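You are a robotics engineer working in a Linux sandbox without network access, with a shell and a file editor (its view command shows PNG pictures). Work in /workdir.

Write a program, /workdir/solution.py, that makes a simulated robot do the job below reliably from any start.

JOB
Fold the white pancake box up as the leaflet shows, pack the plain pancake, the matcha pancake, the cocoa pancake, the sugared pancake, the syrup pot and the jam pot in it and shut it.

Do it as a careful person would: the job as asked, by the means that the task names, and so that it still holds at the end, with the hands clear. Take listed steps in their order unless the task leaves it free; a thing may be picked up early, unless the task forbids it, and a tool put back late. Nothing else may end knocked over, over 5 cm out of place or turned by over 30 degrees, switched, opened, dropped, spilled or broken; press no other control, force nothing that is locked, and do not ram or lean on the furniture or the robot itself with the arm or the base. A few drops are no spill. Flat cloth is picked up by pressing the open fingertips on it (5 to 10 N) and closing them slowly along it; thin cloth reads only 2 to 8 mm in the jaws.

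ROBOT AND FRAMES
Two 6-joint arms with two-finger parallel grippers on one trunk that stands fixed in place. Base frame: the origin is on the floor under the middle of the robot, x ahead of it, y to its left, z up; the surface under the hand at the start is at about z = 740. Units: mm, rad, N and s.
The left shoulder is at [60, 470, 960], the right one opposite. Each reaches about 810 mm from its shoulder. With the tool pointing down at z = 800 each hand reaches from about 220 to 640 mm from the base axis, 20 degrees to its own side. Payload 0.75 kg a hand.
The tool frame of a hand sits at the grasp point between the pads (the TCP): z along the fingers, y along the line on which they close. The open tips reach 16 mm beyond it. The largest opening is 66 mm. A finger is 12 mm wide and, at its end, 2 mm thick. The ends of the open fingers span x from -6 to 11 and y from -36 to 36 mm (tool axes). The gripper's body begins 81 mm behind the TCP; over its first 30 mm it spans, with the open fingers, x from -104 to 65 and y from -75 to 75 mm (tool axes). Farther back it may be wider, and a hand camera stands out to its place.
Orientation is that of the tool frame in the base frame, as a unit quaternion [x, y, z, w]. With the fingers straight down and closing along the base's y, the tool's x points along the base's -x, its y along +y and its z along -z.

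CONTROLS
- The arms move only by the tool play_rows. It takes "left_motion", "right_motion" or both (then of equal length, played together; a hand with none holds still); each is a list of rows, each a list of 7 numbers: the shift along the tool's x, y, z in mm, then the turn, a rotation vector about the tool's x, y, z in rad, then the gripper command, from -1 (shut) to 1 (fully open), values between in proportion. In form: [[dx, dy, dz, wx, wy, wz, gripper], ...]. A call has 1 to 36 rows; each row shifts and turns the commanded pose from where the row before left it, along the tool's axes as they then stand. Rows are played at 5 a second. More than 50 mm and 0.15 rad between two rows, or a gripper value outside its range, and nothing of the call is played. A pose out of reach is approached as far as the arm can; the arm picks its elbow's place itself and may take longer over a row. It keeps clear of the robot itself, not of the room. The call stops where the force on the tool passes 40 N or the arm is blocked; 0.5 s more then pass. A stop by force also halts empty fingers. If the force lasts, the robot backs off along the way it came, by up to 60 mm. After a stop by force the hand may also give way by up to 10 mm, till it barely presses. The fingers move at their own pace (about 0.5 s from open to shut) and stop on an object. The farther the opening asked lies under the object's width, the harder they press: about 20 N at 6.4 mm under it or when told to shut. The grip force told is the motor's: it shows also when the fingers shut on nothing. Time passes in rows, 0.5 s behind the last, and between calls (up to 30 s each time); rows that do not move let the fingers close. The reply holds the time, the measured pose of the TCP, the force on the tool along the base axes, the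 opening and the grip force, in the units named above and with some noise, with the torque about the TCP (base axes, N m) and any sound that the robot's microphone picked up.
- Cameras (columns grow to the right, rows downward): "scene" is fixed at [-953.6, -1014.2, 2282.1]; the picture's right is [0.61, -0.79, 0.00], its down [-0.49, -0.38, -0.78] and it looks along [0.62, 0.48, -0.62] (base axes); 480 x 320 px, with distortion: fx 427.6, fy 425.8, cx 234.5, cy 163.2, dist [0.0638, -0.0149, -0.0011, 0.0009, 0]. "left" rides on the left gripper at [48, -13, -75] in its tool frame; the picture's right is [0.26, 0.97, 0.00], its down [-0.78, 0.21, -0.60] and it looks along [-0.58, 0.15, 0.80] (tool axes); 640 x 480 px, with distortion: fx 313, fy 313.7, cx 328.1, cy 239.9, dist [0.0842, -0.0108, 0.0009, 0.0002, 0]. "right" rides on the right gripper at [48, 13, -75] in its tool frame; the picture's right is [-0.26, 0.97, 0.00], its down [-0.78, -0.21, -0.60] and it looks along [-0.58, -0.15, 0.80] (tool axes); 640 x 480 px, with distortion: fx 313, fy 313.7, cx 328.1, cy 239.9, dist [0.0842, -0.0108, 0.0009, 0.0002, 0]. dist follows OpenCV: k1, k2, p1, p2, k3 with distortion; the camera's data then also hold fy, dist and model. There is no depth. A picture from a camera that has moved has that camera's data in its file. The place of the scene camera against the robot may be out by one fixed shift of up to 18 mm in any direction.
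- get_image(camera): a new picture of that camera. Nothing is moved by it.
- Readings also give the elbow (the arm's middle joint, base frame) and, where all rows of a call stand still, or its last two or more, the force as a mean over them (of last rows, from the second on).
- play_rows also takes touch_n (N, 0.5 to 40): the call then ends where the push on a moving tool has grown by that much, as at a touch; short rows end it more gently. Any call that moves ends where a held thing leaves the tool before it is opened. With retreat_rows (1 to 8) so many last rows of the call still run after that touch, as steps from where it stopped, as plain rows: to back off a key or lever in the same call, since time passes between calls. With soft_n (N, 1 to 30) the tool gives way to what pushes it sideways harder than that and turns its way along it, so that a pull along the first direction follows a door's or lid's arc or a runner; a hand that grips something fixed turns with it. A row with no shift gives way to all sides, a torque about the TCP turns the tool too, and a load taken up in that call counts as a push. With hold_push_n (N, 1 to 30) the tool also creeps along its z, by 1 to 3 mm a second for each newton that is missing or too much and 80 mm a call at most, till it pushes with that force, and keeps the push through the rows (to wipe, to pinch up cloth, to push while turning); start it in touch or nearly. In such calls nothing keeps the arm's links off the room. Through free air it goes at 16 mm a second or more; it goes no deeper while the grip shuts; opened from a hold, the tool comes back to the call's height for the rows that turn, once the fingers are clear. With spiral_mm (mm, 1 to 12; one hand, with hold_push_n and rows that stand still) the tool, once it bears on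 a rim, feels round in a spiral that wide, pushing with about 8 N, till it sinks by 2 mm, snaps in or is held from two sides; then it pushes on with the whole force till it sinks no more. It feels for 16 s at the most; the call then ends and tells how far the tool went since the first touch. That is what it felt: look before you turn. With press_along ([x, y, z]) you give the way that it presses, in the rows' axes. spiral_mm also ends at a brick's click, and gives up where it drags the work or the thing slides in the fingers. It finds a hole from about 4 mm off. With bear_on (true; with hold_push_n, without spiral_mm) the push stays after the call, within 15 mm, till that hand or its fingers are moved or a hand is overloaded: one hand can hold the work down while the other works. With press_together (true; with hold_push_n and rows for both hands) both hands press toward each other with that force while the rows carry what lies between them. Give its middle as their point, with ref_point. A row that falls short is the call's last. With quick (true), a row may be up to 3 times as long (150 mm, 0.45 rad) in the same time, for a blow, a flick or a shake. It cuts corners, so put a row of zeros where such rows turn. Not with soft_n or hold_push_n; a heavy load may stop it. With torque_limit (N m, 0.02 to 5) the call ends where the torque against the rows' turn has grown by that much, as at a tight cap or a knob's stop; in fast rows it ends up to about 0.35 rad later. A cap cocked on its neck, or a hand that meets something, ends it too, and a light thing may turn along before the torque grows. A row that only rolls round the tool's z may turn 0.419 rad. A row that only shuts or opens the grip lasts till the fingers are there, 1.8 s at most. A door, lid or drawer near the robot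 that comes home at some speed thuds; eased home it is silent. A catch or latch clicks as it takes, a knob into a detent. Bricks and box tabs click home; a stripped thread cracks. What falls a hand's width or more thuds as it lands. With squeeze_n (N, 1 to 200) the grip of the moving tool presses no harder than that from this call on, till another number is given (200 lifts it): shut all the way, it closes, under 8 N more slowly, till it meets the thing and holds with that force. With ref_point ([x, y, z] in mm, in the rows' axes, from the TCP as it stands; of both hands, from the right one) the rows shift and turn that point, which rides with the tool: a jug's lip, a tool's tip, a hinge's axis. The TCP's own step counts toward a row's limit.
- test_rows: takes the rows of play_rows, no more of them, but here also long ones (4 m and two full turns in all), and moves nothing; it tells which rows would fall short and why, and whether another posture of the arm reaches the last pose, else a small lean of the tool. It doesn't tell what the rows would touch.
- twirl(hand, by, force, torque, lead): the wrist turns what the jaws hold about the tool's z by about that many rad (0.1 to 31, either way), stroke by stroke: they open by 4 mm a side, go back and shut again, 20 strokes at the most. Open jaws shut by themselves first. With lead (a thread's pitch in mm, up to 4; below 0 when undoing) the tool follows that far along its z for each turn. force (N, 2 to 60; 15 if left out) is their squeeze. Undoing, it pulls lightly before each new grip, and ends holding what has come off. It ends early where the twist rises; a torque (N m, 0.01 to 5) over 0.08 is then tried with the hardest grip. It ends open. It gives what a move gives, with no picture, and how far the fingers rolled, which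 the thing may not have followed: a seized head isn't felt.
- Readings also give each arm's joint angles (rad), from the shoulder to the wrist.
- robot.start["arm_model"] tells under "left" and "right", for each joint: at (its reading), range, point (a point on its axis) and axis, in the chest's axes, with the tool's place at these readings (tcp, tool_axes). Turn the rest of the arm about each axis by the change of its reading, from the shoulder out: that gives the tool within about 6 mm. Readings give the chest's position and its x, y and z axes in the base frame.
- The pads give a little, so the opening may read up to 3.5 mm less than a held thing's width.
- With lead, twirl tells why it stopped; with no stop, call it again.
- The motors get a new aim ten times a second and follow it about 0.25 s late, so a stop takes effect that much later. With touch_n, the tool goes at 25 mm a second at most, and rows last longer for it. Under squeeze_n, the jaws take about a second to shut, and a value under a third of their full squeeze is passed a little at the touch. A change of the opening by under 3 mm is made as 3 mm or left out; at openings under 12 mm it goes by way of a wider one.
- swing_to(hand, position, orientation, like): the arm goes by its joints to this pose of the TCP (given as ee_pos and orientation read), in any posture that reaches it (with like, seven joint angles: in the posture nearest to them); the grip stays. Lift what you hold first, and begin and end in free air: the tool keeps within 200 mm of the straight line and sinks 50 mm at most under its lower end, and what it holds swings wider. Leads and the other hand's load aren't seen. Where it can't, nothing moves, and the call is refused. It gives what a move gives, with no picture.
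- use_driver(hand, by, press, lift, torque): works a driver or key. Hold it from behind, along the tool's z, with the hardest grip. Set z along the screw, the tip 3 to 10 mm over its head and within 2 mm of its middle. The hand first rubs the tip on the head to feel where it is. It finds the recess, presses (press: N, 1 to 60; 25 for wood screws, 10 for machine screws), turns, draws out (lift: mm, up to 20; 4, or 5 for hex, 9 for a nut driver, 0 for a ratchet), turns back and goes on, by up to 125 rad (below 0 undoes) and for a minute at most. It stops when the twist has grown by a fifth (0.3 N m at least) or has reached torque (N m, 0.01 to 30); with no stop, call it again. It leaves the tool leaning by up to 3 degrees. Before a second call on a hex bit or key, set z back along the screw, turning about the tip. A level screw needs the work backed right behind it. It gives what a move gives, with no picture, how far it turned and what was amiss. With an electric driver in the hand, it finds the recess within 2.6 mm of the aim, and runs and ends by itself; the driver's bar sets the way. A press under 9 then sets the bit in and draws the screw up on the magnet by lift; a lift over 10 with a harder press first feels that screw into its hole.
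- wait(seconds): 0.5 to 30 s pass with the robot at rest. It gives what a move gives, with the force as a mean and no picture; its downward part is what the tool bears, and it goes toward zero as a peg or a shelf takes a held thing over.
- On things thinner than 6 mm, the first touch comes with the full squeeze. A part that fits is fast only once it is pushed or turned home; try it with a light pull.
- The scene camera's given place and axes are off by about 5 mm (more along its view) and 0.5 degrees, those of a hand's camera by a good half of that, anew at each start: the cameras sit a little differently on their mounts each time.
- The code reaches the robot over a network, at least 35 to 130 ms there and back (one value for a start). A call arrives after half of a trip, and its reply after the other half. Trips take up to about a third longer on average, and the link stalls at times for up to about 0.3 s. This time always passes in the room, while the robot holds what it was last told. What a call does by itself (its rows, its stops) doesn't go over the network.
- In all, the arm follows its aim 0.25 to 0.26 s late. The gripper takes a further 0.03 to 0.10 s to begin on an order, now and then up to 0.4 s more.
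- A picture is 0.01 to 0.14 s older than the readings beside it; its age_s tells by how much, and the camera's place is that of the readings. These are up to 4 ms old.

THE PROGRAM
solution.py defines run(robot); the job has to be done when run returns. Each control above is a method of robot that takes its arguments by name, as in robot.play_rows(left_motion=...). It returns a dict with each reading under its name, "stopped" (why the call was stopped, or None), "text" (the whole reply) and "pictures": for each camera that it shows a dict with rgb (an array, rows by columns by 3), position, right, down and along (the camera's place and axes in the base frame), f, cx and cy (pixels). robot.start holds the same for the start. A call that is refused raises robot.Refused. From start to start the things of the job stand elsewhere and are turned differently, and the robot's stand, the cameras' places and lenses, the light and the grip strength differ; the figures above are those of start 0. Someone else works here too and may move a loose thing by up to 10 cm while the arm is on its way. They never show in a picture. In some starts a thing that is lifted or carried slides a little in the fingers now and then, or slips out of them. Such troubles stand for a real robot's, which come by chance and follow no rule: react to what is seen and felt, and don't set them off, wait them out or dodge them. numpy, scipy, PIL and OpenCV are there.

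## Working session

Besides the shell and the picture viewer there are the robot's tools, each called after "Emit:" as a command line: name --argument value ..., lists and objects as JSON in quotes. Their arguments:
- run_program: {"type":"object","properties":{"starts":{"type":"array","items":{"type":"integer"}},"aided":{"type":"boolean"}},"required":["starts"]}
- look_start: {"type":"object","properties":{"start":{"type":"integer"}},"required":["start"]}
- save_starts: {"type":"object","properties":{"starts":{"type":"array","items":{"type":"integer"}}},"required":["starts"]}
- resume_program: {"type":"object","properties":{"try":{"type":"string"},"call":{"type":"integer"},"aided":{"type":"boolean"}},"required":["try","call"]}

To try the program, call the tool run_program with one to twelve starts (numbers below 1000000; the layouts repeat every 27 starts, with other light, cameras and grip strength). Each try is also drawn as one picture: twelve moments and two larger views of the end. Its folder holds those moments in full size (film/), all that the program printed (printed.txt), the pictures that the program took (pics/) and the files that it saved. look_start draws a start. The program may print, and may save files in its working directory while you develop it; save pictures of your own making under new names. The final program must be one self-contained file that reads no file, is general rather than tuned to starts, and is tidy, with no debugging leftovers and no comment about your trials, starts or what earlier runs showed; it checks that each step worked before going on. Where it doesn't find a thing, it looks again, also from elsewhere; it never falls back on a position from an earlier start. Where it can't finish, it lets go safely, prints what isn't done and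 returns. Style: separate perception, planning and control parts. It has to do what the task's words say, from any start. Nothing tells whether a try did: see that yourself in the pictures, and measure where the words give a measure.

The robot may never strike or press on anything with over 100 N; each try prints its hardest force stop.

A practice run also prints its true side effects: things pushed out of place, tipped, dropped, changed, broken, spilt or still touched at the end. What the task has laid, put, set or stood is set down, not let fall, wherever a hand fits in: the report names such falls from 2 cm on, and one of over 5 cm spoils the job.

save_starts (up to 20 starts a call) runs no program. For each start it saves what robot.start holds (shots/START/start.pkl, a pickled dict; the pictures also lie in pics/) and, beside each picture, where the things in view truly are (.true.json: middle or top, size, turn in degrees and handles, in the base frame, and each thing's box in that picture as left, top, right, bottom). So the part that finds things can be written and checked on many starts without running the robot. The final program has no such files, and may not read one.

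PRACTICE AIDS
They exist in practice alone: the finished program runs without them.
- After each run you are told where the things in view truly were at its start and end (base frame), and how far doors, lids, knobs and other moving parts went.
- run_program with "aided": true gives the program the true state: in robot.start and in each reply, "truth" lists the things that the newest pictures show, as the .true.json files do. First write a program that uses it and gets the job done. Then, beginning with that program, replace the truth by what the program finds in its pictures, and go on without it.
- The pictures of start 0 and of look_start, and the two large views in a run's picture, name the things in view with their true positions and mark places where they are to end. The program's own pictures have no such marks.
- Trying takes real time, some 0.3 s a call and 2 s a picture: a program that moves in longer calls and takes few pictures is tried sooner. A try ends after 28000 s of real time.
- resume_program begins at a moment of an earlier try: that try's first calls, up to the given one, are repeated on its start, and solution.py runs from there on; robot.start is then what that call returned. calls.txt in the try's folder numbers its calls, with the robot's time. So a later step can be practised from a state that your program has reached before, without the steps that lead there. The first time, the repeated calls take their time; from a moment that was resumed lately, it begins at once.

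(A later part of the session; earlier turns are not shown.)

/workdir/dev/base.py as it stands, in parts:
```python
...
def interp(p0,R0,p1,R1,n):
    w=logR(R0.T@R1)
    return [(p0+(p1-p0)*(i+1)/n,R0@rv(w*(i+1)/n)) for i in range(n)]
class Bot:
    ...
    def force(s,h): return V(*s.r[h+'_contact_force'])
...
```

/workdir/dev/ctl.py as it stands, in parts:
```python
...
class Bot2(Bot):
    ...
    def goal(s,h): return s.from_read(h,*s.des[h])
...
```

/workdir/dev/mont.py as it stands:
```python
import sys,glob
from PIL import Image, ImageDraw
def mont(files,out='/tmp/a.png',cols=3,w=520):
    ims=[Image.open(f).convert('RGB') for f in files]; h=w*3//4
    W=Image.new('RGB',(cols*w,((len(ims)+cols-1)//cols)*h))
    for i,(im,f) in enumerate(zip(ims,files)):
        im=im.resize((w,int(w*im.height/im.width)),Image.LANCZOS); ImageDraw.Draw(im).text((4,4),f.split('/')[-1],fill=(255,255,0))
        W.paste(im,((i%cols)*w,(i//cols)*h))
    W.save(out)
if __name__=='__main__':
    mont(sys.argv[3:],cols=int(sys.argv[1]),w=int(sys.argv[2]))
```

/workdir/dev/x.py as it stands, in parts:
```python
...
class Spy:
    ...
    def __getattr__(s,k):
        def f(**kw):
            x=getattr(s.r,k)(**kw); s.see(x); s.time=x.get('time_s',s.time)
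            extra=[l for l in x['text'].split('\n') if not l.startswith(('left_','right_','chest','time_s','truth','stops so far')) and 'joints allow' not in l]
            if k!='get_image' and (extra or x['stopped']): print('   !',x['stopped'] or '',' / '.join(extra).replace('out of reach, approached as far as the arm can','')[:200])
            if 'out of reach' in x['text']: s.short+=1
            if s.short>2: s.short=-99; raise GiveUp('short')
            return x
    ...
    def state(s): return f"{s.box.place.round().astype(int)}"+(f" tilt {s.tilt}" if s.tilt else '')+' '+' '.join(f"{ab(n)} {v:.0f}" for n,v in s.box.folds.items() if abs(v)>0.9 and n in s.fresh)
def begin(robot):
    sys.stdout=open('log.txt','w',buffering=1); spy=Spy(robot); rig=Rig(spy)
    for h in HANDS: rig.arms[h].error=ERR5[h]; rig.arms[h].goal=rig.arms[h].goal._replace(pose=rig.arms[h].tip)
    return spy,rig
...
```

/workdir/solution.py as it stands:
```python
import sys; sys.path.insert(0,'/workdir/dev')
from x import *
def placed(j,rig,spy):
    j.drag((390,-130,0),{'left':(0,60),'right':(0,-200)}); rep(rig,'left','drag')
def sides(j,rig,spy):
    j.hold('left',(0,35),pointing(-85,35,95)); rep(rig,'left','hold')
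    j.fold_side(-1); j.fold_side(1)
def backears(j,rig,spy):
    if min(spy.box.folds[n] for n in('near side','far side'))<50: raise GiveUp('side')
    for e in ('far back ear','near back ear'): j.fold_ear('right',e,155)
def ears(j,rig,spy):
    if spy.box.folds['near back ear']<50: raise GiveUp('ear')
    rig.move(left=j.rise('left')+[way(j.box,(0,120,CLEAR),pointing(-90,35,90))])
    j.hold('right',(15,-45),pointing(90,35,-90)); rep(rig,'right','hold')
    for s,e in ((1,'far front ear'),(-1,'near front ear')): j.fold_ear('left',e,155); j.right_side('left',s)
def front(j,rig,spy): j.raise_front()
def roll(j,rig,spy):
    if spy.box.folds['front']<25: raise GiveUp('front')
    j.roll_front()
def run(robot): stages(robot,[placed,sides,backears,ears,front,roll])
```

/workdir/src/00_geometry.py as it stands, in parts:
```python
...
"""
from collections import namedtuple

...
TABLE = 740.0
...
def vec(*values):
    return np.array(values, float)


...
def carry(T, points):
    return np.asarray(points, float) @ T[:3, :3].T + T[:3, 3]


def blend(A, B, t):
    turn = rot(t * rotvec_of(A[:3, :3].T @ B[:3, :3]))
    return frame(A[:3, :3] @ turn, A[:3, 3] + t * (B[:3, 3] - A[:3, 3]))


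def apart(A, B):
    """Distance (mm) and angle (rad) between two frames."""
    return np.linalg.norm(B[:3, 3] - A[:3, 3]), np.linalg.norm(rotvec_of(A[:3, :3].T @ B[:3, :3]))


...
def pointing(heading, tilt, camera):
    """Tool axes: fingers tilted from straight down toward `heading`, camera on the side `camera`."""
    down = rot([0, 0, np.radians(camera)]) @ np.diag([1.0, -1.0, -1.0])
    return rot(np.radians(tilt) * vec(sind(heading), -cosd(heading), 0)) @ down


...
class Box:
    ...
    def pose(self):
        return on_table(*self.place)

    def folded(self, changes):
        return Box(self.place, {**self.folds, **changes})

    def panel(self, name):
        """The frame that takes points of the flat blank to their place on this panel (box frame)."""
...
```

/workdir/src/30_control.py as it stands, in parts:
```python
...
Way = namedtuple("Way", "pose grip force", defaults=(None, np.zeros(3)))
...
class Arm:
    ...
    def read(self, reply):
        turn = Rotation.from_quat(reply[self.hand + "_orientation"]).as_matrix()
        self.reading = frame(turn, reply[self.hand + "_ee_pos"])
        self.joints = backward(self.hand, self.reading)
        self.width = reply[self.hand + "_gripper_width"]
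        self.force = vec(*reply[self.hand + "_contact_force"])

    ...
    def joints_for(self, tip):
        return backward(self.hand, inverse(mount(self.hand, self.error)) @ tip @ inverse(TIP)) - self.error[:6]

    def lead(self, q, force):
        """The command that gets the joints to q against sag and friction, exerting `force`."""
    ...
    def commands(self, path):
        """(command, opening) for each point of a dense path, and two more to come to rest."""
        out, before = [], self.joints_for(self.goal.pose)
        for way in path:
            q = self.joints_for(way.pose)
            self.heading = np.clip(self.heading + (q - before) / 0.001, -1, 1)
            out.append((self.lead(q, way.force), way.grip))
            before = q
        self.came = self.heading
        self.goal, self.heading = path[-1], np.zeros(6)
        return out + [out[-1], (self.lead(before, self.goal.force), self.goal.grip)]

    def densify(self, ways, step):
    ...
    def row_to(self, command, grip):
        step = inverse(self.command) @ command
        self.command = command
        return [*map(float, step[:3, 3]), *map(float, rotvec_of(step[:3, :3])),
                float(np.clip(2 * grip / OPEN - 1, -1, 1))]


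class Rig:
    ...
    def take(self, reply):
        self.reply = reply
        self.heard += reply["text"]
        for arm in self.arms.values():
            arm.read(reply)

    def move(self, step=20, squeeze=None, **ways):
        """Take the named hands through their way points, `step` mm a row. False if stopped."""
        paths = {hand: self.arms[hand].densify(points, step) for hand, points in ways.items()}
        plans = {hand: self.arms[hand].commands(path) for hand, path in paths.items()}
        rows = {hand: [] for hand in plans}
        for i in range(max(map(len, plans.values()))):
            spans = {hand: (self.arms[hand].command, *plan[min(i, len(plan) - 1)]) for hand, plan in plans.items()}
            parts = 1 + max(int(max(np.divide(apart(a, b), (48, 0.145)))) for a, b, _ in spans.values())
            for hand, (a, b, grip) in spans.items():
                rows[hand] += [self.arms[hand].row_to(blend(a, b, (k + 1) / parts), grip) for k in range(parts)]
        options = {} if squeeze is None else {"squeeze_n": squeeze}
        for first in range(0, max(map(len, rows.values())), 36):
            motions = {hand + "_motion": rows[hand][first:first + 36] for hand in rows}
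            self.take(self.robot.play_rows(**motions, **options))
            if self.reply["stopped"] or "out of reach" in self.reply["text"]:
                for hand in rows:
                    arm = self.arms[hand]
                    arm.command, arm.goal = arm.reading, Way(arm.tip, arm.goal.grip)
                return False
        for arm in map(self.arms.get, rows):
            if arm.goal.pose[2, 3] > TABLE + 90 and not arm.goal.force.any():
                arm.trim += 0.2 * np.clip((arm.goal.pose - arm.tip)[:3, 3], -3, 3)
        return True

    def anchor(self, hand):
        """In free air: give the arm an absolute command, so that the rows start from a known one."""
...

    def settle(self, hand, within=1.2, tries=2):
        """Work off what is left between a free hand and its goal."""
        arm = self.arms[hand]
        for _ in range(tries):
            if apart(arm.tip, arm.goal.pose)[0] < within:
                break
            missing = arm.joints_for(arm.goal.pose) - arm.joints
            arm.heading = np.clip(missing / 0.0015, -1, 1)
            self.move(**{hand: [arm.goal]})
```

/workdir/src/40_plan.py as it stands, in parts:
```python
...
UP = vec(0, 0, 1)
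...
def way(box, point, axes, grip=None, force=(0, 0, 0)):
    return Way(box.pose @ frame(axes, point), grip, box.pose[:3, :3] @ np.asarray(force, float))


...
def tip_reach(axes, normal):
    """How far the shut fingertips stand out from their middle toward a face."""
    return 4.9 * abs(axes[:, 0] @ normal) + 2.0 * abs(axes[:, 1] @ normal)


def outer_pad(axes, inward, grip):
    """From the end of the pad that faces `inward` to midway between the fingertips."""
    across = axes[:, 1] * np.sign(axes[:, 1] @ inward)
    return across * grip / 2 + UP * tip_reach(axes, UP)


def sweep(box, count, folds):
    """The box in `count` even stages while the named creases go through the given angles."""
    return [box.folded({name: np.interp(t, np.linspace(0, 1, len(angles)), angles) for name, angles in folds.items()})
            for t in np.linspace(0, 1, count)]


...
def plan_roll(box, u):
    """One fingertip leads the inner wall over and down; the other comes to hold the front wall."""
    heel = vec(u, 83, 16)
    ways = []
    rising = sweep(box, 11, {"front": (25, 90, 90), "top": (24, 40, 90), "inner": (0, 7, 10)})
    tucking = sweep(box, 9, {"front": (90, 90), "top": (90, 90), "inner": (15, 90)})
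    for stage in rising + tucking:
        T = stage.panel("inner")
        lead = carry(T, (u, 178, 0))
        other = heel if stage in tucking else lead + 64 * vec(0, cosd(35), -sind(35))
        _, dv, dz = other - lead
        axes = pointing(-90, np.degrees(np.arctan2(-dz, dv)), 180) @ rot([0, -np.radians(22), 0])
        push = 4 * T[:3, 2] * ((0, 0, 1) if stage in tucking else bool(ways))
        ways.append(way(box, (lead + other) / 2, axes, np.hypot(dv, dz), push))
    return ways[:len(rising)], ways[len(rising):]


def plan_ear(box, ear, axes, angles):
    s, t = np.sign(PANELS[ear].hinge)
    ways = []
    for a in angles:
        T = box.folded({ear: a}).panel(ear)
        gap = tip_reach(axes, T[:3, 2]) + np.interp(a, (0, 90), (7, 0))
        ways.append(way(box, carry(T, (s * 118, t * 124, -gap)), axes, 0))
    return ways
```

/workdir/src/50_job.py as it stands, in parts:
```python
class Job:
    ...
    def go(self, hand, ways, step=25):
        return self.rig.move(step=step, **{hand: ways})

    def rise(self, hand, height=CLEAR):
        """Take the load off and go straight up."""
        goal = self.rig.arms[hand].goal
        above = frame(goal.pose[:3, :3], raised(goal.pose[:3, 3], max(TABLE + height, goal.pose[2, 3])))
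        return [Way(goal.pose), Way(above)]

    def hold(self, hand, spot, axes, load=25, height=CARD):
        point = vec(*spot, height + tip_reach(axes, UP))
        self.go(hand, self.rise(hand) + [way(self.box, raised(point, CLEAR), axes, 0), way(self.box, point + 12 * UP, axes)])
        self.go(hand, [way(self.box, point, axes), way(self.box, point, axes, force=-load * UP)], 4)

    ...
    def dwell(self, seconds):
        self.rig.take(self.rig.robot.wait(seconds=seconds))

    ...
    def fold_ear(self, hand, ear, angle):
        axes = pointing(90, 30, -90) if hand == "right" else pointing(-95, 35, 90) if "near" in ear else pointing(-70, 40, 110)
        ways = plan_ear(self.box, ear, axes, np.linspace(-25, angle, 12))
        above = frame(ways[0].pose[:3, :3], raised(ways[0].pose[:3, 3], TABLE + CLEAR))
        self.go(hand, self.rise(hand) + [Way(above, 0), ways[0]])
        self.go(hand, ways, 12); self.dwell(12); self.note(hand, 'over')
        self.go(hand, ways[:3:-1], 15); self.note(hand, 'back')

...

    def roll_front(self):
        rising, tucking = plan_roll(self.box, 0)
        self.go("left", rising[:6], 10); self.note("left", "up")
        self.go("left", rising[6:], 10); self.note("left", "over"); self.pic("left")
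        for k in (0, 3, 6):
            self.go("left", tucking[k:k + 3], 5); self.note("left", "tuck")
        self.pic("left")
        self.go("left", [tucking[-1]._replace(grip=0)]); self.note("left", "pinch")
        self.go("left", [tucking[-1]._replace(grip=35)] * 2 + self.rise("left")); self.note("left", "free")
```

Emit:
resume_program --try "035_start5" --call 26 --aided true

```text
start 5: the program ran to its end; ended at 173 s after 13 calls; force stops 0; side effects: pancake box is still touched; picture: runs/036_start5/film.png
truly, at the start (base frame, mm): white pancake box middle [424.0, -85.0, 741.0], turned -174.0 degrees; plain pancake middle [354.0, 323.0, 756.0], turned 93.0 degrees; white pancake box inside top [424.0, -87.0, 743.0], turned -174.0 degrees; matcha pancake middle [358.0, 237.0, 756.0], turned 173.0 degrees; cocoa pancake middle [444.0, 327.0, 756.0], turned -107.0 degrees; sugared pancake middle [448.0, 242.0, 756.0], turned -27.0 degrees; syrup pot middle [533.0, 332.0, 756.0], turned -87.0 degrees; jam pot middle [538.0, 246.0, 756.0], turned -87.0 degrees; steel tray middle [448.0, 285.0, 746.0], turned -87.0 degrees; white pancake box right front ear middle [286.0, 8.0, 741.0], turned to -0.0 degrees (shut 90.0, open 0.0); white pancake box right side middle [297.0, -99.0, 741.0], turned to 0.0 degrees (shut 90.0, open 0.0); white pancake box front wall middle [413.0, 22.0, 741.0], turned to -0.0 degrees (shut 90.0, open 0.0); white pancake box wall top middle [410.0, 52.0, 741.0], turned to -0.0 degrees (shut 90.0, open 0.0); white pancake box inner wall middle [407.0, 81.0, 741.0], turned to -0.0 degrees (shut 90.0, open 0.0); white pancake box right back ear middle [308.0, -206.0, 741.0], turned to 0.0 degrees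 (shut 90.0, open 0.0); white pancake box back wall middle [436.0, -193.0, 741.0], turned to -0.0 degrees (shut 90.0, open 0.0)
truly, at the end (base frame, mm): white pancake box middle [421.0, -109.0, 741.0], turned -172.0 degrees; plain pancake middle [354.0, 323.0, 756.0], turned 93.0 degrees; white pancake box inside top [422.0, -111.0, 743.0], turned -172.0 degrees; matcha pancake middle [358.0, 237.0, 756.0], turned 173.0 degrees; sugared pancake middle [448.0, 242.0, 756.0], turned -27.0 degrees; syrup pot middle [533.0, 332.0, 756.0], turned -87.0 degrees; jam pot middle [538.0, 246.0, 756.0], turned -87.0 degrees; white pancake box right back ear middle [336.0, -229.0, 768.0], turned to 7.3 degrees (shut 90.0, open 0.0); white pancake box front wall middle [407.0, -2.0, 742.0], turned to 0.9 degrees (shut 90.0, open 0.0); white pancake box right lid wing middle [333.0, -337.0, 742.0], turned to 0.1 degrees (shut 90.0, open 0.0); white pancake box wall top middle [403.0, 28.0, 742.0], turned to -0.0 degrees (shut 90.0, open 0.0); white pancake box right side middle [318.0, -123.0, 768.0], turned to 84.8 degrees (shut 90.0, open 0.0); white pancake box left side middle [529.0, -95.0, 767.0], turned to 73.9 degrees (shut 90.0, open 0.0); white pancake box back wall middle [436.0, -216.0, 742.0], turned to 0.0 degrees (shut 90.0, open 0.0); white pancake box right front ear middle [301.0, -17.0, 768.0], turned to -5.4 degrees (shut 90.0, open 0.0); white pancake box inner wall middle [399.0, 57.0, 743.0], turned to -0.0 degrees (shut 90.0, open 0.0)
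truly, parts that move: white pancake box right front ear turns from 90 (shut) to 0 (open) degrees: -0 at the start, -17 to -0 on the way, -5.4 at the end; white pancake box right side turns from 90 (shut) to 0 (open) degrees: 0 at the start, 0 to 142.2 on the way, 84.8 at the end; white pancake box front wall turns from 90 (shut) to 0 (open) degrees: -0 at the start, -0 to 1 on the way, 0.9 at the end; white pancake box wall top turns from 90 (shut) to 0 (open) degrees: -0 at the start, -0 to -0 on the way, -0 at the end; white pancake box inner wall turns from 90 (shut) to 0 (open) degrees: -0 at the start, -0 to -0 on the way, -0 at the end; white pancake box right back ear turns from 90 (shut) to 0 (open) degrees: 0 at the start, -17 to 18.3 on the way, 7.3 at the end; white pancake box back wall turns from 90 (shut) to 0 (open) degrees: -0 at the start, -1.6 to -0 on the way, 0 at the end; white pancake box lid turns from 90 (shut) to 0 (open) degrees: 0 at the start, 0 to 0 on the way, -0 at the end
```

```bash
cd /workdir; dev/lg
```

```text
/workdir/runs/036_start5
over r [80 -39 21] e [0.3 -0.4 -0.4] F [-0 1 -1] w0 [396 -124 3] ns 85 nfe -5 fs 74 fbe 152
back r [81 -119 21] e [-0.7 -0.3 -0.9] F [-3 -0 -0] w0 [396 -124 3] ns 85 nfe -5 fs 74 fbe 91
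over r [-109 -49 20] e [-1.2 -1.7 -1.5] F [-3 -3 -1] w0 [422 -107 6] front 1 back -2 ns 100 nfe -5 nbe 18 fs 74 fbe 90
back r [-118 -123 20] e [1.1 0.7 -0.6] F [1 1 -0] w0 [421 -109 8] ns 85 nfe -5 nbe 7 fs 74
CKPT backears 172.4 call 36
GIVEUP ear
```

```bash
cd /workdir; python3 - <<'P'
p='src/40_plan.py'; s=open(p).read()
s=s[:s.index('def plan_ear')]+'''def plan_ear(box, ear, angle):
    """The outer pad pushes the ear round low down, so that the side does not lean in and jam it."""
    s, t = np.sign(PANELS[ear].hinge)
    ways = []
    for a in np.linspace(-15, angle, 12):
        heading = -90 * t - s * t * np.interp(a, (40, 120), (8, -15 * (s > 0)))
        axes = pointing(heading, 35 + 5 * t, 90 * t)
        T = box.folded({ear: a, PANELS[ear].parent: 88}).panel(ear)
        gap = tip_reach(axes, T[:3, 2]) + np.interp(a, (0, 90), (6, 0))
        ways.append(way(box, carry(T, (s * 113, t * 124, -gap)) + outer_pad(axes, vec(-s, 0, 0), 60), axes, 60))
    return ways


'''
open(p,'w').write(s)
p='src/50_job.py'; s=open(p).read()
a=s.index('        axes = pointing(90, 30, -90) if hand'); b=s.index('        above = frame',a)
s=s[:a]+'        ways = plan_ear(self.box, ear, angle)\n'+s[b:].replace('Way(above, 0)','Way(above, ways[0].grip)',1)
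open(p,'w').write(s)
s=open('solution.py').read()
s=s.replace("    for e in ('far back ear'","    j.hold('left',(0,55),pointing(-85,35,95))\n    for e in ('far back ear'").replace('155','152')
open('solution.py','w').write(s)
P
```

```text
(no output)
```

Emit:
resume_program --try "035_start5" --call 26 --aided true

```text
start 5: the program ran to its end; ended at 299 s after 52 calls; force stops 0; side effects: none; picture: runs/037_start5/film.png
truly, at the start (base frame, mm): white pancake box middle [424.0, -85.0, 741.0], turned -174.0 degrees; plain pancake middle [354.0, 323.0, 756.0], turned 93.0 degrees; white pancake box inside top [424.0, -87.0, 743.0], turned -174.0 degrees; matcha pancake middle [358.0, 237.0, 756.0], turned 173.0 degrees; cocoa pancake middle [444.0, 327.0, 756.0], turned -107.0 degrees; sugared pancake middle [448.0, 242.0, 756.0], turned -27.0 degrees; syrup pot middle [533.0, 332.0, 756.0], turned -87.0 degrees; jam pot middle [538.0, 246.0, 756.0], turned -87.0 degrees; steel tray middle [448.0, 285.0, 746.0], turned -87.0 degrees; white pancake box right front ear middle [286.0, 8.0, 741.0], turned to -0.0 degrees (shut 90.0, open 0.0); white pancake box right side middle [297.0, -99.0, 741.0], turned to 0.0 degrees (shut 90.0, open 0.0); white pancake box front wall middle [413.0, 22.0, 741.0], turned to -0.0 degrees (shut 90.0, open 0.0); white pancake box wall top middle [410.0, 52.0, 741.0], turned to -0.0 degrees (shut 90.0, open 0.0); white pancake box inner wall middle [407.0, 81.0, 741.0], turned to -0.0 degrees (shut 90.0, open 0.0); white pancake box right back ear middle [308.0, -206.0, 741.0], turned to 0.0 degrees (shut 90.0, open 0.0); white pancake box back wall middle [436.0, -193.0, 741.0], turned to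 -0.0 degrees (shut 90.0, open 0.0)
truly, at the end (base frame, mm): white pancake box middle [397.0, -131.0, 742.0], turned -178.0 degrees; plain pancake middle [354.0, 323.0, 756.0], turned 93.0 degrees; matcha pancake middle [358.0, 237.0, 756.0], turned 173.0 degrees; cocoa pancake middle [444.0, 327.0, 756.0], turned -107.0 degrees; sugared pancake middle [448.0, 242.0, 756.0], turned -27.0 degrees; syrup pot middle [533.0, 332.0, 756.0], turned -87.0 degrees; jam pot middle [538.0, 246.0, 756.0], turned -87.0 degrees; white pancake box inner wall middle [393.0, -37.0, 806.0], turned to 32.9 degrees (shut 90.0, open 0.0); white pancake box back wall middle [401.0, -240.0, 742.0], turned to -0.0 degrees (shut 90.0, open 0.0); white pancake box left back ear middle [475.0, -207.0, 771.0], turned to 89.1 degrees (shut 90.0, open 0.0); white pancake box wall top middle [392.0, -17.0, 786.0], turned to 54.5 degrees (shut 90.0, open 0.0); white pancake box right back ear middle [326.0, -214.0, 770.0], turned to 87.3 degrees (shut 90.0, open 0.0); white pancake box left side middle [501.0, -127.0, 768.0], turned to 83.6 degrees (shut 90.0, open 0.0); white pancake box front wall middle [393.0, -33.0, 762.0], turned to 50.6 degrees (shut 90.0, open 0.0); white pancake box right front ear middle [319.0, -55.0, 770.0], turned to 88.3 degrees (shut 90.0, open 0.0); white pancake box left front ear middle [469.0, -49.0, 771.0], turned to 88.2 degrees (shut 90.0, open 0.0)
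truly, parts that move: white pancake box right front ear turns from 90 (shut) to 0 (open) degrees: -0 at the start, -5.4 to 148 on the way, 88.3 at the end; white pancake box right side turns from 90 (shut) to 0 (open) degrees: 0 at the start, 0 to 91.9 on the way, 85.3 at the end; white pancake box front wall turns from 90 (shut) to 0 (open) degrees: -0 at the start, -0 to 90.8 on the way, 50.6 at the end; white pancake box wall top turns from 90 (shut) to 0 (open) degrees: -0 at the start, -0 to 96.5 on the way, 54.5 at the end; white pancake box inner wall turns from 90 (shut) to 0 (open) degrees: -0 at the start, -0 to 63.8 on the way, 32.9 at the end; white pancake box right back ear turns from 90 (shut) to 0 (open) degrees: 0 at the start, -5.4 to 148.2 on the way, 87.3 at the end; white pancake box back wall turns from 90 (shut) to 0 (open) degrees: -0 at the start, -0.7 to -0 on the way, -0 at the end; white pancake box left side turns from 90 (shut) to 0 (open) degrees: 83.1 at the start, 69 to 91.9 on the way, 83.6 at the end
```

```bash
cd /workdir; dev/lg
```

```text
/workdir/runs/037_start5
over r [47 -39 13] e [0.3 -0.2 0] F [-0 -0 -1] w60 [395 -124 3] ns 85 nfe -5 fs 77 fbe 150
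back r [46 -117 18] e [0.6 -1 -1] F [-2 -1 -1] w60 [395 -124 3] nfe -5 fbe 90
over r [-46 -41 16] e [2.7 0.1 -0] F [-0 0 -0] w60 [395 -123 3] ns 74 nfe -5 nbe 147 fs 77
back r [-46 -118 18] e [2.1 0.9 -1.1] F [0 -0 -2] w60 [395 -123 3] nfe -5 nbe 88
CKPT backears 178.4 call 38
hold r [15 -45 6] e [1 1.8 0.2] F [3 5 22] w0 [395 -123 3] ns 75 nbe 88 fs 77 fbe 89
over l [47 39 12] e [0.8 -2.1 3.6] F [-2 0 -1] w60 [395 -124 3] ns 75 nbe 88 fs 76 fbe 89
back l [45 118 19] e [1.6 -0.1 1.7] F [0 -1 -1] w60 [395 -124 3] ns 75 nbe 88 fs 76 fbe 89
righted l [109 60 47] e [3.3 -2.1 4.5] F [3 0 -0] w0 [395 -124 3] ns 75 nbe 88 fs 92 fbe 89
back l [130 60 95] e [1.7 0.7 -4.6] F [3 -3 -2] w0 [395 -124 3] ns 75 nbe 88 fs 82 fbe 89
over l [-46 40 17] e [0.8 0.5 1.9] F [2 -2 -1] w60 [395 -124 3] ns 78 nfe 148 nbe 88 fs 82 fbe 89
back l [-45 118 20] e [-0.8 1.1 -1.4] F [1 0 -1] w60 [395 -125 3] nfe 88 nbe 88 fs 82 fbe 89
righted l [-109 60 46] e [1.7 -0.8 3.2] F [1 -3 1] w0 [395 -125 3] ns 92 nfe 88 nbe 88 fs 82 fbe 89
back l [-130 60 95] e [-1.1 -0.2 -0.1] F [2 -2 0] w0 [395 -125 3] ns 85 nfe 88 nbe 88 fs 82 fbe 89
CKPT ears 252.8 call 56
touch l [20 180 5] e [-1 -1.9 2.5] F [3 9 3] w29 [395 -125 3] ns 85 nbe 88 fs 82 fbe 89
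swing l [20 141 63] e [-1.7 0.1 -1.2] F [0 5 2] w29 [395 -125 3] top 50 inner 21 nfe 88 nbe 88 fs 82 fbe 89
off l [20 189 63] e [-0.2 -0.7 0.3] F [1 -1 0] w28 [395 -125 3] top 22 inner 6 ns 85 nbe 88 fs 82 fbe 89
40 l [20 109 92] e [-1.3 -0.5 -1.4] F [-2 4 -2] w40 [395 -125 3] front 39 top 37 inner 13 nfe 88 nbe 88 fs 82 fbe 89
92 l [20 32 97] e [-1.6 0.2 0.8] F [4 -2 1] w40 [395 -125 3] front 89 top 38 inner 14 ns 85 nbe 88 fs 82 fbe 89
back l [20 215 60] e [-0.4 -1.4 0.1] F [2 -2 -1] w40 [395 -125 3] front 34 top 20 inner 7 ns 85 nbe 88 fs 82 fbe 89
CKPT front 279.7 call 65
up l [1 78 68] e [-3.4 1.1 0.9] F [1 1 1] w64 [394 -125 3] front 91 top 35 inner 12 nfe 92 nbe 88 fs 82 fbe 89
over l [1 65 31] e [-3.2 0.9 6.8] F [-3 2 5] w64 [394 -125 3] front 91 top 68 inner 27 nfe 97 nbe 88 fs 86 fbe 89
 ! stopped in row 5 (left hand): the held thing left the tool; the commanded pose is now the measured one stopped in row 5 (left hand): the held thing left the tool; the commanded pose is now the measured one
tuck l [-0 64 32] e [0 0 0] F [-0 1 6] w42 [395 -125 3] front 91 top 84 inner 36 nfe 94 nbe 88 fs 89 fbe 89
 ! stopped in row 5 (left hand): the held thing left the tool; the commanded pose is now the measured one stopped in row 5 (left hand): the held thing left the tool; the commanded pose is now the measured one
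tuck l [0 69 36] e [0 0 0] F [1 -0 2] w34 [396 -132 2] front 88 top 96 inner 29 nfe 90 nbe 87 fs 90 fbe 89
tuck l [-3 83 17] e [2.9 -7.3 18.9] F [1 -2 1] w15 [397 -130 2] front 89 top 96 inner 64 nfe 90 nbe 87 fs 90 fbe 89
pinch l [-3 83 17] e [2.9 -7.3 19] F [1 -2 -1] w15 [397 -130 2] front 89 top 96 inner 64 nfe 90 nbe 87 fs 90 fbe 89
free l [-3 84 95] e [0.9 -2.9 13.9] F [2 -5 0] w35 [397 -131 2] front 51 top 54 inner 33 nfe 88 nbe 87 fs 84 fbe 89
CKPT roll 298.6 call 75
```

```bash
cd /workdir; python3 - <<'P'
p='src/40_plan.py'; s=open(p).read()
s=s.replace("heel = vec(u, 83, 16)","heel = vec(u, 83, 12)").replace("(u, 178, 0))\n        other","(u, 183, 0))\n        other")
open(p,'w').write(s)
p='src/30_control.py'; s=open(p).read()
s=s.replace('''                    arm = self.arms[hand]
                    arm.command, arm.goal = arm.reading, Way(arm.tip, arm.goal.grip)
''','''                    self.anchor(hand)
''').replace("        self.came = self.heading\n","")
open(p,'w').write(s)
p='src/50_job.py'; s=open(p).read()
s=s[:s.index('    def roll_front')]+'''    def roll_front(self):
        rising, tucking = plan_roll(self.box, 0)
        self.go("left", rising[:6], 15); self.note("left", "up")
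        self.go("left", rising[6:] + tucking + 3 * [tucking[-1]._replace(grip=0, force=np.zeros(3))], 10); self.note("left", "tuck")
        self.pic("left")
        self.go("left", [tucking[-1]._replace(grip=0, force=8 * UP)]); self.note("left", "lift")
        self.go("left", [tucking[-1]._replace(grip=35)] * 2 + self.rise("left")); self.note("left", "free")
'''
open(p,'w').write(s)
P
sed -i "s/print('   !',x\['stopped'\] or '',/print('   !',/" dev/x.py
```

```text
(no output)
```

Emit:
resume_program --try "037_start5" --call 65 --aided true

```text
start 5: the program ran to its end; ended at 295 s after 10 calls; force stops 0; side effects: pancake box is still touched; picture: runs/038_start5/film.png
truly, at the start (base frame, mm): white pancake box middle [424.0, -85.0, 741.0], turned -174.0 degrees; plain pancake middle [354.0, 323.0, 756.0], turned 93.0 degrees; white pancake box inside top [424.0, -87.0, 743.0], turned -174.0 degrees; matcha pancake middle [358.0, 237.0, 756.0], turned 173.0 degrees; cocoa pancake middle [444.0, 327.0, 756.0], turned -107.0 degrees; sugared pancake middle [448.0, 242.0, 756.0], turned -27.0 degrees; syrup pot middle [533.0, 332.0, 756.0], turned -87.0 degrees; jam pot middle [538.0, 246.0, 756.0], turned -87.0 degrees; steel tray middle [448.0, 285.0, 746.0], turned -87.0 degrees; white pancake box right front ear middle [286.0, 8.0, 741.0], turned to -0.0 degrees (shut 90.0, open 0.0); white pancake box right side middle [297.0, -99.0, 741.0], turned to 0.0 degrees (shut 90.0, open 0.0); white pancake box front wall middle [413.0, 22.0, 741.0], turned to -0.0 degrees (shut 90.0, open 0.0); white pancake box wall top middle [410.0, 52.0, 741.0], turned to -0.0 degrees (shut 90.0, open 0.0); white pancake box inner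 wall middle [407.0, 81.0, 741.0], turned to -0.0 degrees (shut 90.0, open 0.0); white pancake box right back ear middle [308.0, -206.0, 741.0], turned to 0.0 degrees (shut 90.0, open 0.0); white pancake box back wall middle [436.0, -193.0, 741.0], turned to -0.0 degrees (shut 90.0, open 0.0)
truly, at the end (base frame, mm): white pancake box middle [395.0, -126.0, 741.0], turned -177.0 degrees; matcha pancake middle [358.0, 237.0, 756.0], turned 173.0 degrees; cocoa pancake middle [444.0, 327.0, 756.0], turned -107.0 degrees; sugared pancake middle [448.0, 242.0, 756.0], turned -27.0 degrees; jam pot middle [538.0, 246.0, 756.0], turned -87.0 degrees; white pancake box inner wall middle [390.0, -30.0, 805.0], turned to 65.2 degrees (shut 90.0, open 0.0); white pancake box back wall middle [399.0, -234.0, 741.0], turned to 0.0 degrees (shut 90.0, open 0.0); white pancake box left back ear middle [473.0, -201.0, 771.0], turned to 89.4 degrees (shut 90.0, open 0.0); white pancake box wall top middle [389.0, -10.0, 786.0], turned to 26.8 degrees (shut 90.0, open 0.0); white pancake box front wall middle [390.0, -27.0, 762.0], turned to 50.5 degrees (shut 90.0, open 0.0); white pancake box right back ear middle [324.0, -208.0, 770.0], turned to 87.6 degrees (shut 90.0, open 0.0); white pancake box left side middle [499.0, -121.0, 768.0], turned to 83.6 degrees (shut 90.0, open 0.0); white pancake box right front ear middle [317.0, -50.0, 770.0], turned to 88.1 degrees (shut 90.0, open 0.0); white pancake box left front ear middle [466.0, -43.0, 771.0], turned to 88.2 degrees (shut 90.0, open 0.0); white pancake box right side middle [291.0, -130.0, 768.0], turned to 85.4 degrees (shut 90.0, open 0.0); white pancake box lid middle [404.0, -337.0, 742.0], turned to -0.0 degrees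 (shut 90.0, open 0.0)
truly, parts that move: white pancake box right front ear turns from 90 (shut) to 0 (open) degrees: -0 at the start, -5.4 to 148 on the way, 88.1 at the end; white pancake box right side turns from 90 (shut) to 0 (open) degrees: 0 at the start, 0 to 91.9 on the way, 85.4 at the end; white pancake box front wall turns from 90 (shut) to 0 (open) degrees: -0 at the start, -0 to 90.6 on the way, 50.5 at the end; white pancake box wall top turns from 90 (shut) to 0 (open) degrees: -0 at the start, -0 to 56.2 on the way, 26.8 at the end; white pancake box inner wall turns from 90 (shut) to 0 (open) degrees: -0 at the start, -0 to 122.5 on the way, 65.2 at the end; white pancake box right back ear turns from 90 (shut) to 0 (open) degrees: 0 at the start, -5.4 to 148.2 on the way, 87.6 at the end; white pancake box back wall turns from 90 (shut) to 0 (open) degrees: -0 at the start, -0 to -0 on the way, 0 at the end; white pancake box left side turns from 90 (shut) to 0 (open) degrees: 83.1 at the start, 69 to 91.9 on the way, 83.6 at the end
```

```bash
cd /workdir; dev/lg 2 640 4
```

```text
/workdir/runs/038_start5
 ! left hand : row 3 (row 3: the arm can't take that pose from this posture; short by 6.0 mm and 0.017 rad)
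up l [1 191 46] e [0 0 0] F [-0 -0 -1] w64 [395 -125 3] front 34 top 20 inner 7 ns 85 nbe 88 fs 82 fbe 89
tuck l [1 78 12] e [1 -6.4 13.8] F [-0 2 4] w21 [394 -125 3] front 89 top 44 inner 113 nfe 90 nbe 88 fs 86 fbe 89
lift l [0 79 12] e [2.7 -1.7 13.2] F [-2 6 -2] w9 [395 -126 3] front 91 top 56 inner 122 nfe 90 nbe 88 fs 88 fbe 89
free l [0 79 95] e [0.3 -0.4 0.9] F [3 -5 0] w35 [395 -126 3] front 50 top 27 inner 65 nfe 88 nbe 88 fs 84 fbe 89
CKPT roll 295.0 call 72
```

```bash
cd /workdir; python3 - <<'P'
p='src/40_plan.py'; s=open(p).read()
s=s.replace("        axes = pointing(-90, np.degrees(np.arctan2(-dz, dv)), 180) @ rot([0, -np.radians(22), 0])","        tilt = np.degrees(np.arctan2(-dz, dv))\n        axes = pointing(-90, tilt, 180) @ rot([0, -np.radians(np.interp(tilt, (0, 35), (22, 0))), 0])")
open(p,'w').write(s)
p='src/50_job.py'; s=open(p).read()
s=s.replace('''        self.go("left", [tucking[-1]._replace(grip=35)]''','''        self.go("left", [Way(self.rig.arms["left"].tip, 0, -6 * UP)])
        self.hold("right", (70, 77), pointing(90, 35, -90), 28, 56); self.note("right", "press")
        self.go("right", self.rise("right")); self.note("right", "off")
        self.go("left", [tucking[-1]._replace(grip=35)]''')
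open(p,'w').write(s)
p='dev/x.py'; s=open(p).read()
s=s.replace("def begin(robot):","""_cmds=Arm.commands
def _checked(self,path):
    q=np.degrees([self.joints_for(w.pose) for w in path])
    if q[:,4].min()<12 or abs(q[:,3]).max()>130 or q[:,1].max()>78 or abs(q[:,5]).max()>165 or q[:,4].max()>120: print('   ~',self.hand,'j2 %.0f j4 %.0f j5 %.0f..%.0f j6 %.0f'%(q[:,1].max(),abs(q[:,3]).max(),q[:,4].min(),q[:,4].max(),abs(q[:,5]).max()))
    return _cmds(self,path)
Arm.commands=_checked
def begin(robot):""")
open(p,'w').write(s)
P
```

```text
(no output)
```

Emit:
resume_program --try "037_start5" --call 65 --aided true

```text
start 5: the program ran to its end; ended at 304 s after 14 calls; force stops 0; side effects: pancake box front is still touched; pancake box roll is still touched; pancake box inner is still touched; picture: runs/039_start5/film.png
truly, at the start (base frame, mm): white pancake box middle [424.0, -85.0, 741.0], turned -174.0 degrees; plain pancake middle [354.0, 323.0, 756.0], turned 93.0 degrees; white pancake box inside top [424.0, -87.0, 743.0], turned -174.0 degrees; matcha pancake middle [358.0, 237.0, 756.0], turned 173.0 degrees; cocoa pancake middle [444.0, 327.0, 756.0], turned -107.0 degrees; sugared pancake middle [448.0, 242.0, 756.0], turned -27.0 degrees; syrup pot middle [533.0, 332.0, 756.0], turned -87.0 degrees; jam pot middle [538.0, 246.0, 756.0], turned -87.0 degrees; steel tray middle [448.0, 285.0, 746.0], turned -87.0 degrees; white pancake box right front ear middle [286.0, 8.0, 741.0], turned to -0.0 degrees (shut 90.0, open 0.0); white pancake box right side middle [297.0, -99.0, 741.0], turned to 0.0 degrees (shut 90.0, open 0.0); white pancake box front wall middle [413.0, 22.0, 741.0], turned to -0.0 degrees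 (shut 90.0, open 0.0); white pancake box wall top middle [410.0, 52.0, 741.0], turned to -0.0 degrees (shut 90.0, open 0.0); white pancake box inner wall middle [407.0, 81.0, 741.0], turned to -0.0 degrees (shut 90.0, open 0.0); white pancake box right back ear middle [308.0, -206.0, 741.0], turned to 0.0 degrees (shut 90.0, open 0.0); white pancake box back wall middle [436.0, -193.0, 741.0], turned to -0.0 degrees (shut 90.0, open 0.0)
truly, at the end (base frame, mm): white pancake box middle [396.0, -118.0, 797.0], turned -177.0 degrees; plain pancake middle [354.0, 323.0, 756.0], turned 93.0 degrees; white pancake box inside top [396.0, -120.0, 798.0], turned -177.0 degrees; matcha pancake middle [358.0, 237.0, 756.0], turned 173.0 degrees; cocoa pancake middle [444.0, 327.0, 756.0], turned -107.0 degrees; sugared pancake middle [448.0, 242.0, 756.0], turned -27.0 degrees; white pancake box inner wall middle [395.0, -64.0, 844.0], turned to 73.7 degrees (shut 90.0, open 0.0); white pancake box front wall middle [394.0, -41.0, 838.0], turned to 86.7 degrees (shut 90.0, open 0.0); white pancake box wall top middle [395.0, -48.0, 865.0], turned to 69.0 degrees (shut 90.0, open 0.0); white pancake box left front ear middle [466.0, -42.0, 836.0], turned to 89.3 degrees (shut 90.0, open 0.0); white pancake box left side middle [499.0, -118.0, 820.0], turned to 88.7 degrees (shut 90.0, open 0.0); white pancake box right side middle [295.0, -128.0, 826.0], turned to 88.7 degrees (shut 90.0, open 0.0); white pancake box left back ear middle [473.0, -197.0, 807.0], turned to 89.1 degrees (shut 90.0, open 0.0); white pancake box right back ear middle [328.0, -205.0, 811.0], turned to 87.3 degrees (shut 90.0, open 0.0); white pancake box back wall middle [401.0, -225.0, 778.0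], turned to 1.0 degrees (shut 90.0, open 0.0); white pancake box lid middle [406.0, -326.0, 762.0], turned to 1.1 degrees (shut 90.0, open 0.0)
truly, parts that move: white pancake box right front ear turns from 90 (shut) to 0 (open) degrees: -0 at the start, -0 to 94 on the way, 89.3 at the end; white pancake box right side turns from 90 (shut) to 0 (open) degrees: 0 at the start, 0 to 89 on the way, 88.7 at the end; white pancake box front wall turns from 90 (shut) to 0 (open) degrees: -0 at the start, -0 to 90.6 on the way, 86.7 at the end; white pancake box wall top turns from 90 (shut) to 0 (open) degrees: -0 at the start, -0 to 85.2 on the way, 69 at the end; white pancake box inner wall turns from 90 (shut) to 0 (open) degrees: -0 at the start, -0 to 89.1 on the way, 73.7 at the end; white pancake box right back ear turns from 90 (shut) to 0 (open) degrees: 0 at the start, 0 to 87.6 on the way, 87.3 at the end; white pancake box back wall turns from 90 (shut) to 0 (open) degrees: -0 at the start, -0 to 1.6 on the way, 1 at the end; white pancake box left back ear turns from 90 (shut) to 0 (open) degrees: 89.4 at the start, 89.1 to 89.4 on the way, 89.1 at the end
```

```bash
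cd /workdir; dev/lg 2 640 4
```

```text
/workdir/runs/039_start5
up l [1 74 71] e [-5.1 -2 1.7] F [-4 6 1] w64 [394 -125 3] front 90 top 35 inner 13 ns 85 nfe 91 nbe 88 fs 82 ffe 93 fbe 89
 ! stopped in row 10 (left hand): the held thing left the tool; the commanded pose is now the measured one
tuck l [0 62 27] e [0 0 0] F [-3 4 1] w47 [395 -126 3] front 90 top 77 inner 44 ns 88 nfe 93 nbe 88 fs 88 ffe 93 fbe 89
lift l [-3 82 12] e [2.4 -9 16.5] F [2 -1 0] w17 [397 -129 2] tilt 2 front 89 top 85 inner 80 back 2 nfe 90 nbe 88 fs 89 ffe 90 fbe 89
press r [70 77 59] e [3.6 -4.2 -3.9] F [4 4 8] w0 [396 -128 3] front 89 top 81 inner 86 ns 89 nfe 90 nbe 88 fs 89 ffe 90 fbe 89
off r [70 77 95] e [12.5 3.3 32.3] F [7 3 0] w0 [396 -128 3] front 89 top 79 inner 89 ns 89 nfe 90 nbe 88 fs 89 ffe 90 fbe 89
free l [1 62 95] e [-0.5 -0.4 -4.5] F [2 -5 -1] w35 [396 -118 3] tilt 11 front 87 top 69 inner 74 ns 89 nfe 89 nbe 87 fs 89 ffe 89 fbe 89
CKPT roll 303.7 call 76
```

```bash
cd /workdir; tail -16 runs/039_start5/calls.txt | cut -c1-200; ls runs/039_start5/film; grep -rh "joints allow" runs/*/log.txt runs/*/printed.txt | head -3 | cut -c1-400; python3 dev/mont.py 3 560 $(ls runs/039_start5/film/* | sed -n '4p;6p;8p;9p;10p') runs/039_start5/pics/07*_left.png
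```

```text
64 278.6 s play_rows
65 279.7 s wait
66 283.4 s play_rows
67 286.2 s play_rows
68 287.0 s swing_to
69 287.1 s get_image
70 289.4 s play_rows
71 291.0 s play_rows
72 295.0 s play_rows
73 297.8 s play_rows
74 300.2 s play_rows
75 302.6 s play_rows
76 303.7 s wait
77 303.8 s get_image
78 303.9 s get_image
79 304.0 s get_image
00_279s.png
01_279s.png
02_295s.png
03_295s.png
04_295s.png
05_295s.png
06_304s.png
07_304s.png
08_304s.png
09_304s.png
10_304s.png
11_304s.png
right joints allow a turn about the tool's z of: [2.094, -3.84]
['stopped', 'text', 'time_s', 'left_ee_pos', 'left_orientation', 'left_contact_force', 'left_ft_torque', 'left_gripper_width', 'left_grasp_force', 'left_joint angles', 'left_elbow', 'right_ee_pos', 'right_orientation', 'right_contact_force', 'right_ft_torque', 'right_gripper_width', 'right_grasp_force', 'right_joint angles', 'right_elbow', 'right hand out of reach, approached as far as the arm can
right joints allow a turn about the tool's z of: [2.094, -3.84]Traceback (most recent call last):
  File "/workdir/dev/mont.py", line 11, in <module>
    mont(sys.argv[3:],cols=int(sys.argv[1]),w=int(sys.argv[2]))
    ~~~~^^^^^^^^^^^^^^^^^^^^^^^^^^^^^^^^^^^^^^^^^^^^^^^^^^^^^^^
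  File "/workdir/dev/mont.py", line 4, in mont
    ims=[Image.open(f).convert('RGB') for f in files]; h=w*3//4
         ~~~~~~~~~~^^^
    fp = builtins.open(filename, "rb")
FileNotFoundError: [Errno 2] No such file or directory: 'runs/039_start5/pics/07*_left.png'
```

View /tmp/a.png

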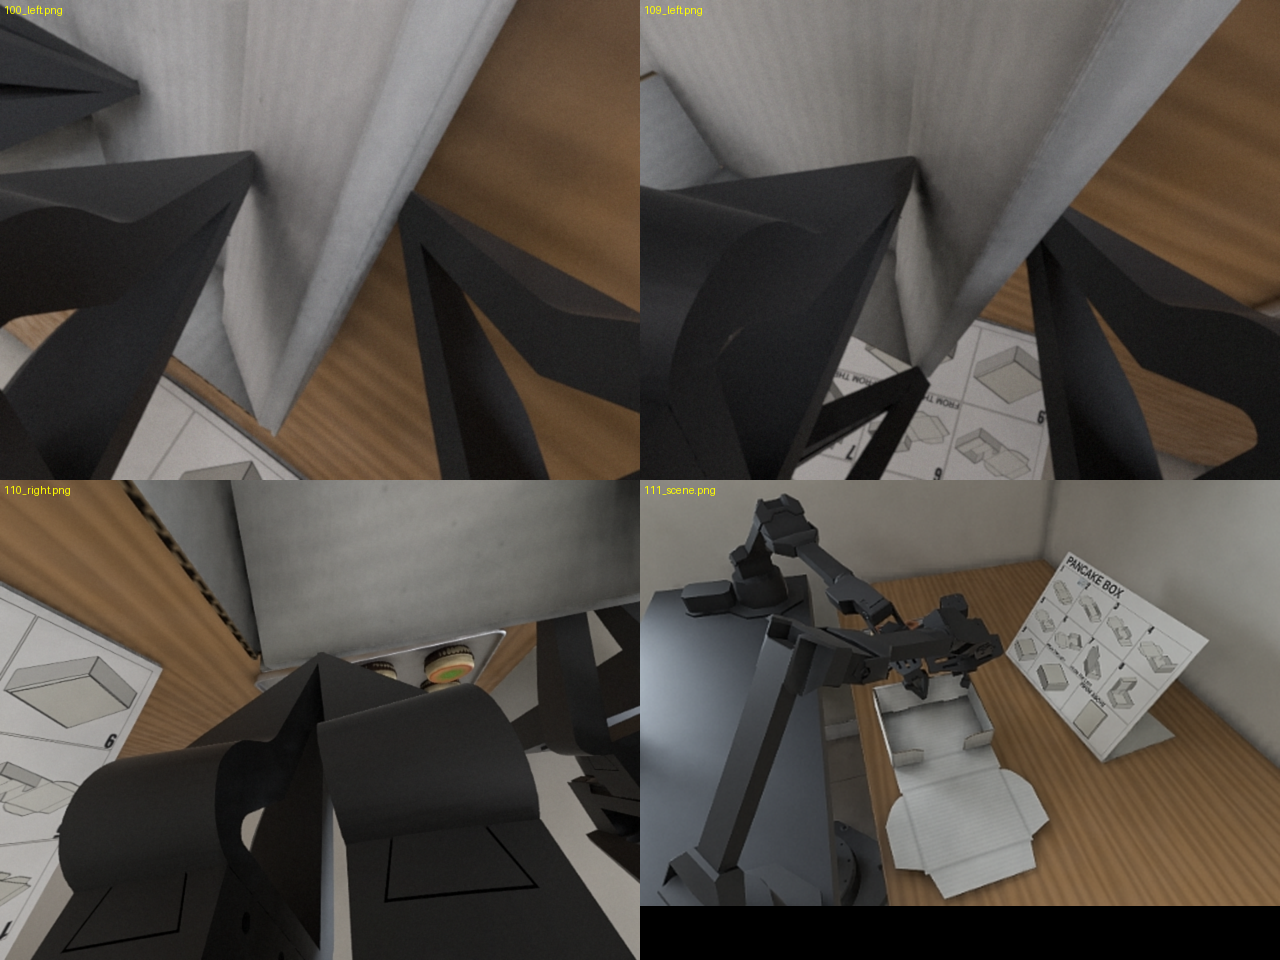

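```bash
cd /workdir; python3 - <<'P'
p='src/30_control.py'; s=open(p).read()
a=s.index('    def move(self'); b=s.index('    def settle')
s=s[:a]+'''    def move(self, step=20, squeeze=None, carrying=False, **ways):
        """Take the named hands through their way points, `step` mm a row. False if stopped."""
        paths = {hand: self.arms[hand].densify(points, step) for hand, points in ways.items()}
        plans = {hand: self.arms[hand].commands(path) for hand, path in paths.items()}
        ticks, last = [], {hand: self.arms[hand].command for hand in plans}
        for i in range(max(map(len, plans.values()))):
            aims = {hand: plan[min(i, len(plan) - 1)] for hand, plan in plans.items()}
            parts = 1 + max(int(max(np.divide(apart(last[hand], aims[hand][0]), (48, 0.145)))) for hand in aims)
            ticks += [{hand: (blend(last[hand], aim, (k + 1) / parts), grip) for hand, (aim, grip) in aims.items()}
                      for k in range(parts)]
            last = {hand: aim for hand, (aim, _) in aims.items()}
        if not self.play(ticks, {} if squeeze is None else {"squeeze_n": squeeze}, carrying):
            return False
        for arm in map(self.arms.get, plans):
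            if arm.goal.pose[2, 3] > TABLE + 90 and not arm.goal.force.any():
                arm.trim += 0.2 * np.clip((arm.goal.pose - arm.tip)[:3, 3], -3, 3)
        return True

    def play(self, ticks, options, carrying):
        """Play commands, 36 a call. Card that gives way between the jaws ends a call, but not the move."""
        while ticks:
            hands = list(ticks[0])
            idle = {hand: (arm.command, arm.reading) for hand, arm in self.arms.items() if hand not in hands}
            motions = {hand + "_motion": [self.arms[hand].row_to(*tick[hand]) for tick in ticks[:36]] for hand in hands}
            self.take(self.robot.play_rows(**motions, **options))
            stop, short = self.reply["stopped"], "out of reach" in self.reply["text"]
            if not stop and not short:
                ticks = ticks[36:]
                continue
            for hand, (command, reading) in idle.items() if stop else ():
                arm = self.arms[hand]
                arm.command = reading  # a stop makes both arms' commands their measured poses
                rows = [arm.row_to(blend(reading, command, t), arm.goal.grip) for t in (0.5, 1)]
                self.take(self.robot.play_rows(**{hand + "_motion": rows}))
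            if short or carrying or "left the tool" not in stop:
                for hand in hands:
                    self.anchor(hand)
                return False
            row = re.search(r"row (\\d+)", stop)
            done = min(len(ticks), int(row.group(1)) if row else 36)
            for hand in hands:
                self.swing(hand, ticks[done - 1][hand][0])
            ticks = ticks[done:]
        return True

    def swing(self, hand, command):
        self.take(self.robot.swing_to(hand=hand, position=command[:3, 3].tolist(),
                                      orientation=Rotation.from_matrix(command[:3, :3]).as_quat().tolist(),
                                      like=self.reply[hand + "_joint angles"]))
        self.arms[hand].command = command

    def anchor(self, hand):
        """Give the arm an absolute command where it is, so that the rows start from a known one."""
        arm = self.arms[hand]
        self.swing(hand, arm.lead(arm.joints, np.zeros(3)))
        arm.goal = Way(arm.tip, arm.goal.grip)

'''+s[b:]
open(p,'w').write(s)
p='src/00_geometry.py'; s=open(p).read()
s=s.replace("from collections import","import re\nfrom collections import")
open(p,'w').write(s)
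p='src/40_plan.py'; s=open(p).read()
s=s.replace('tucking = sweep(box, 9, {"front": (90, 90), "top": (90, 90), "inner": (15, 90)})','tucking = sweep(box, 5, {"front": (90, 90), "top": (80, 80), "inner": (25, 62)})').replace('"top": (24, 40, 90), "inner": (0, 7, 10)','"top": (24, 38, 75), "inner": (0, 12, 22)').replace("heel = vec(u, 83, 12)","heel = vec(u, 86, 14)").replace("(u, 183, 0))\n        other","(u, 180, 0))\n        other")
open(p,'w').write(s)
p='src/50_job.py'; s=open(p).read()
s=s[:s.index('    def roll_front')]+'''    def roll_front(self):
        rising, tucking = plan_roll(self.box, 0)
        self.go("left", rising[:6], 15); self.note("left", "up")
        self.go("left", rising[6:] + tucking, 10); self.note("left", "tuck")
        low = way(self.box, (0, 66, 8), pointing(0, 22, 180), 36)
        self.go("left", [low._replace(force=-5 * UP)] * 2 + [low], 6); self.note("left", "low")
        pinch = way(self.box, (0, 77, 8), pointing(0, 22, 180), 0)
        self.go("left", [pinch] * 3, 6); self.note("left", "pinch")
        self.dwell(5); self.note("left", "wait"); self.pic("left")
        self.go("left", [pinch._replace(force=12 * UP)]); self.note("left", "lift")
        self.go("left", [pinch._replace(force=-20 * UP)]); self.note("left", "push")
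        self.go("left", [pinch, low._replace(grip=66)] + [low._replace(grip=66)] * 2); self.note("left", "open")
        self.go("left", self.rise("left")); self.note("left", "free")
'''
open(p,'w').write(s)
P
```

```text
(no output)
```

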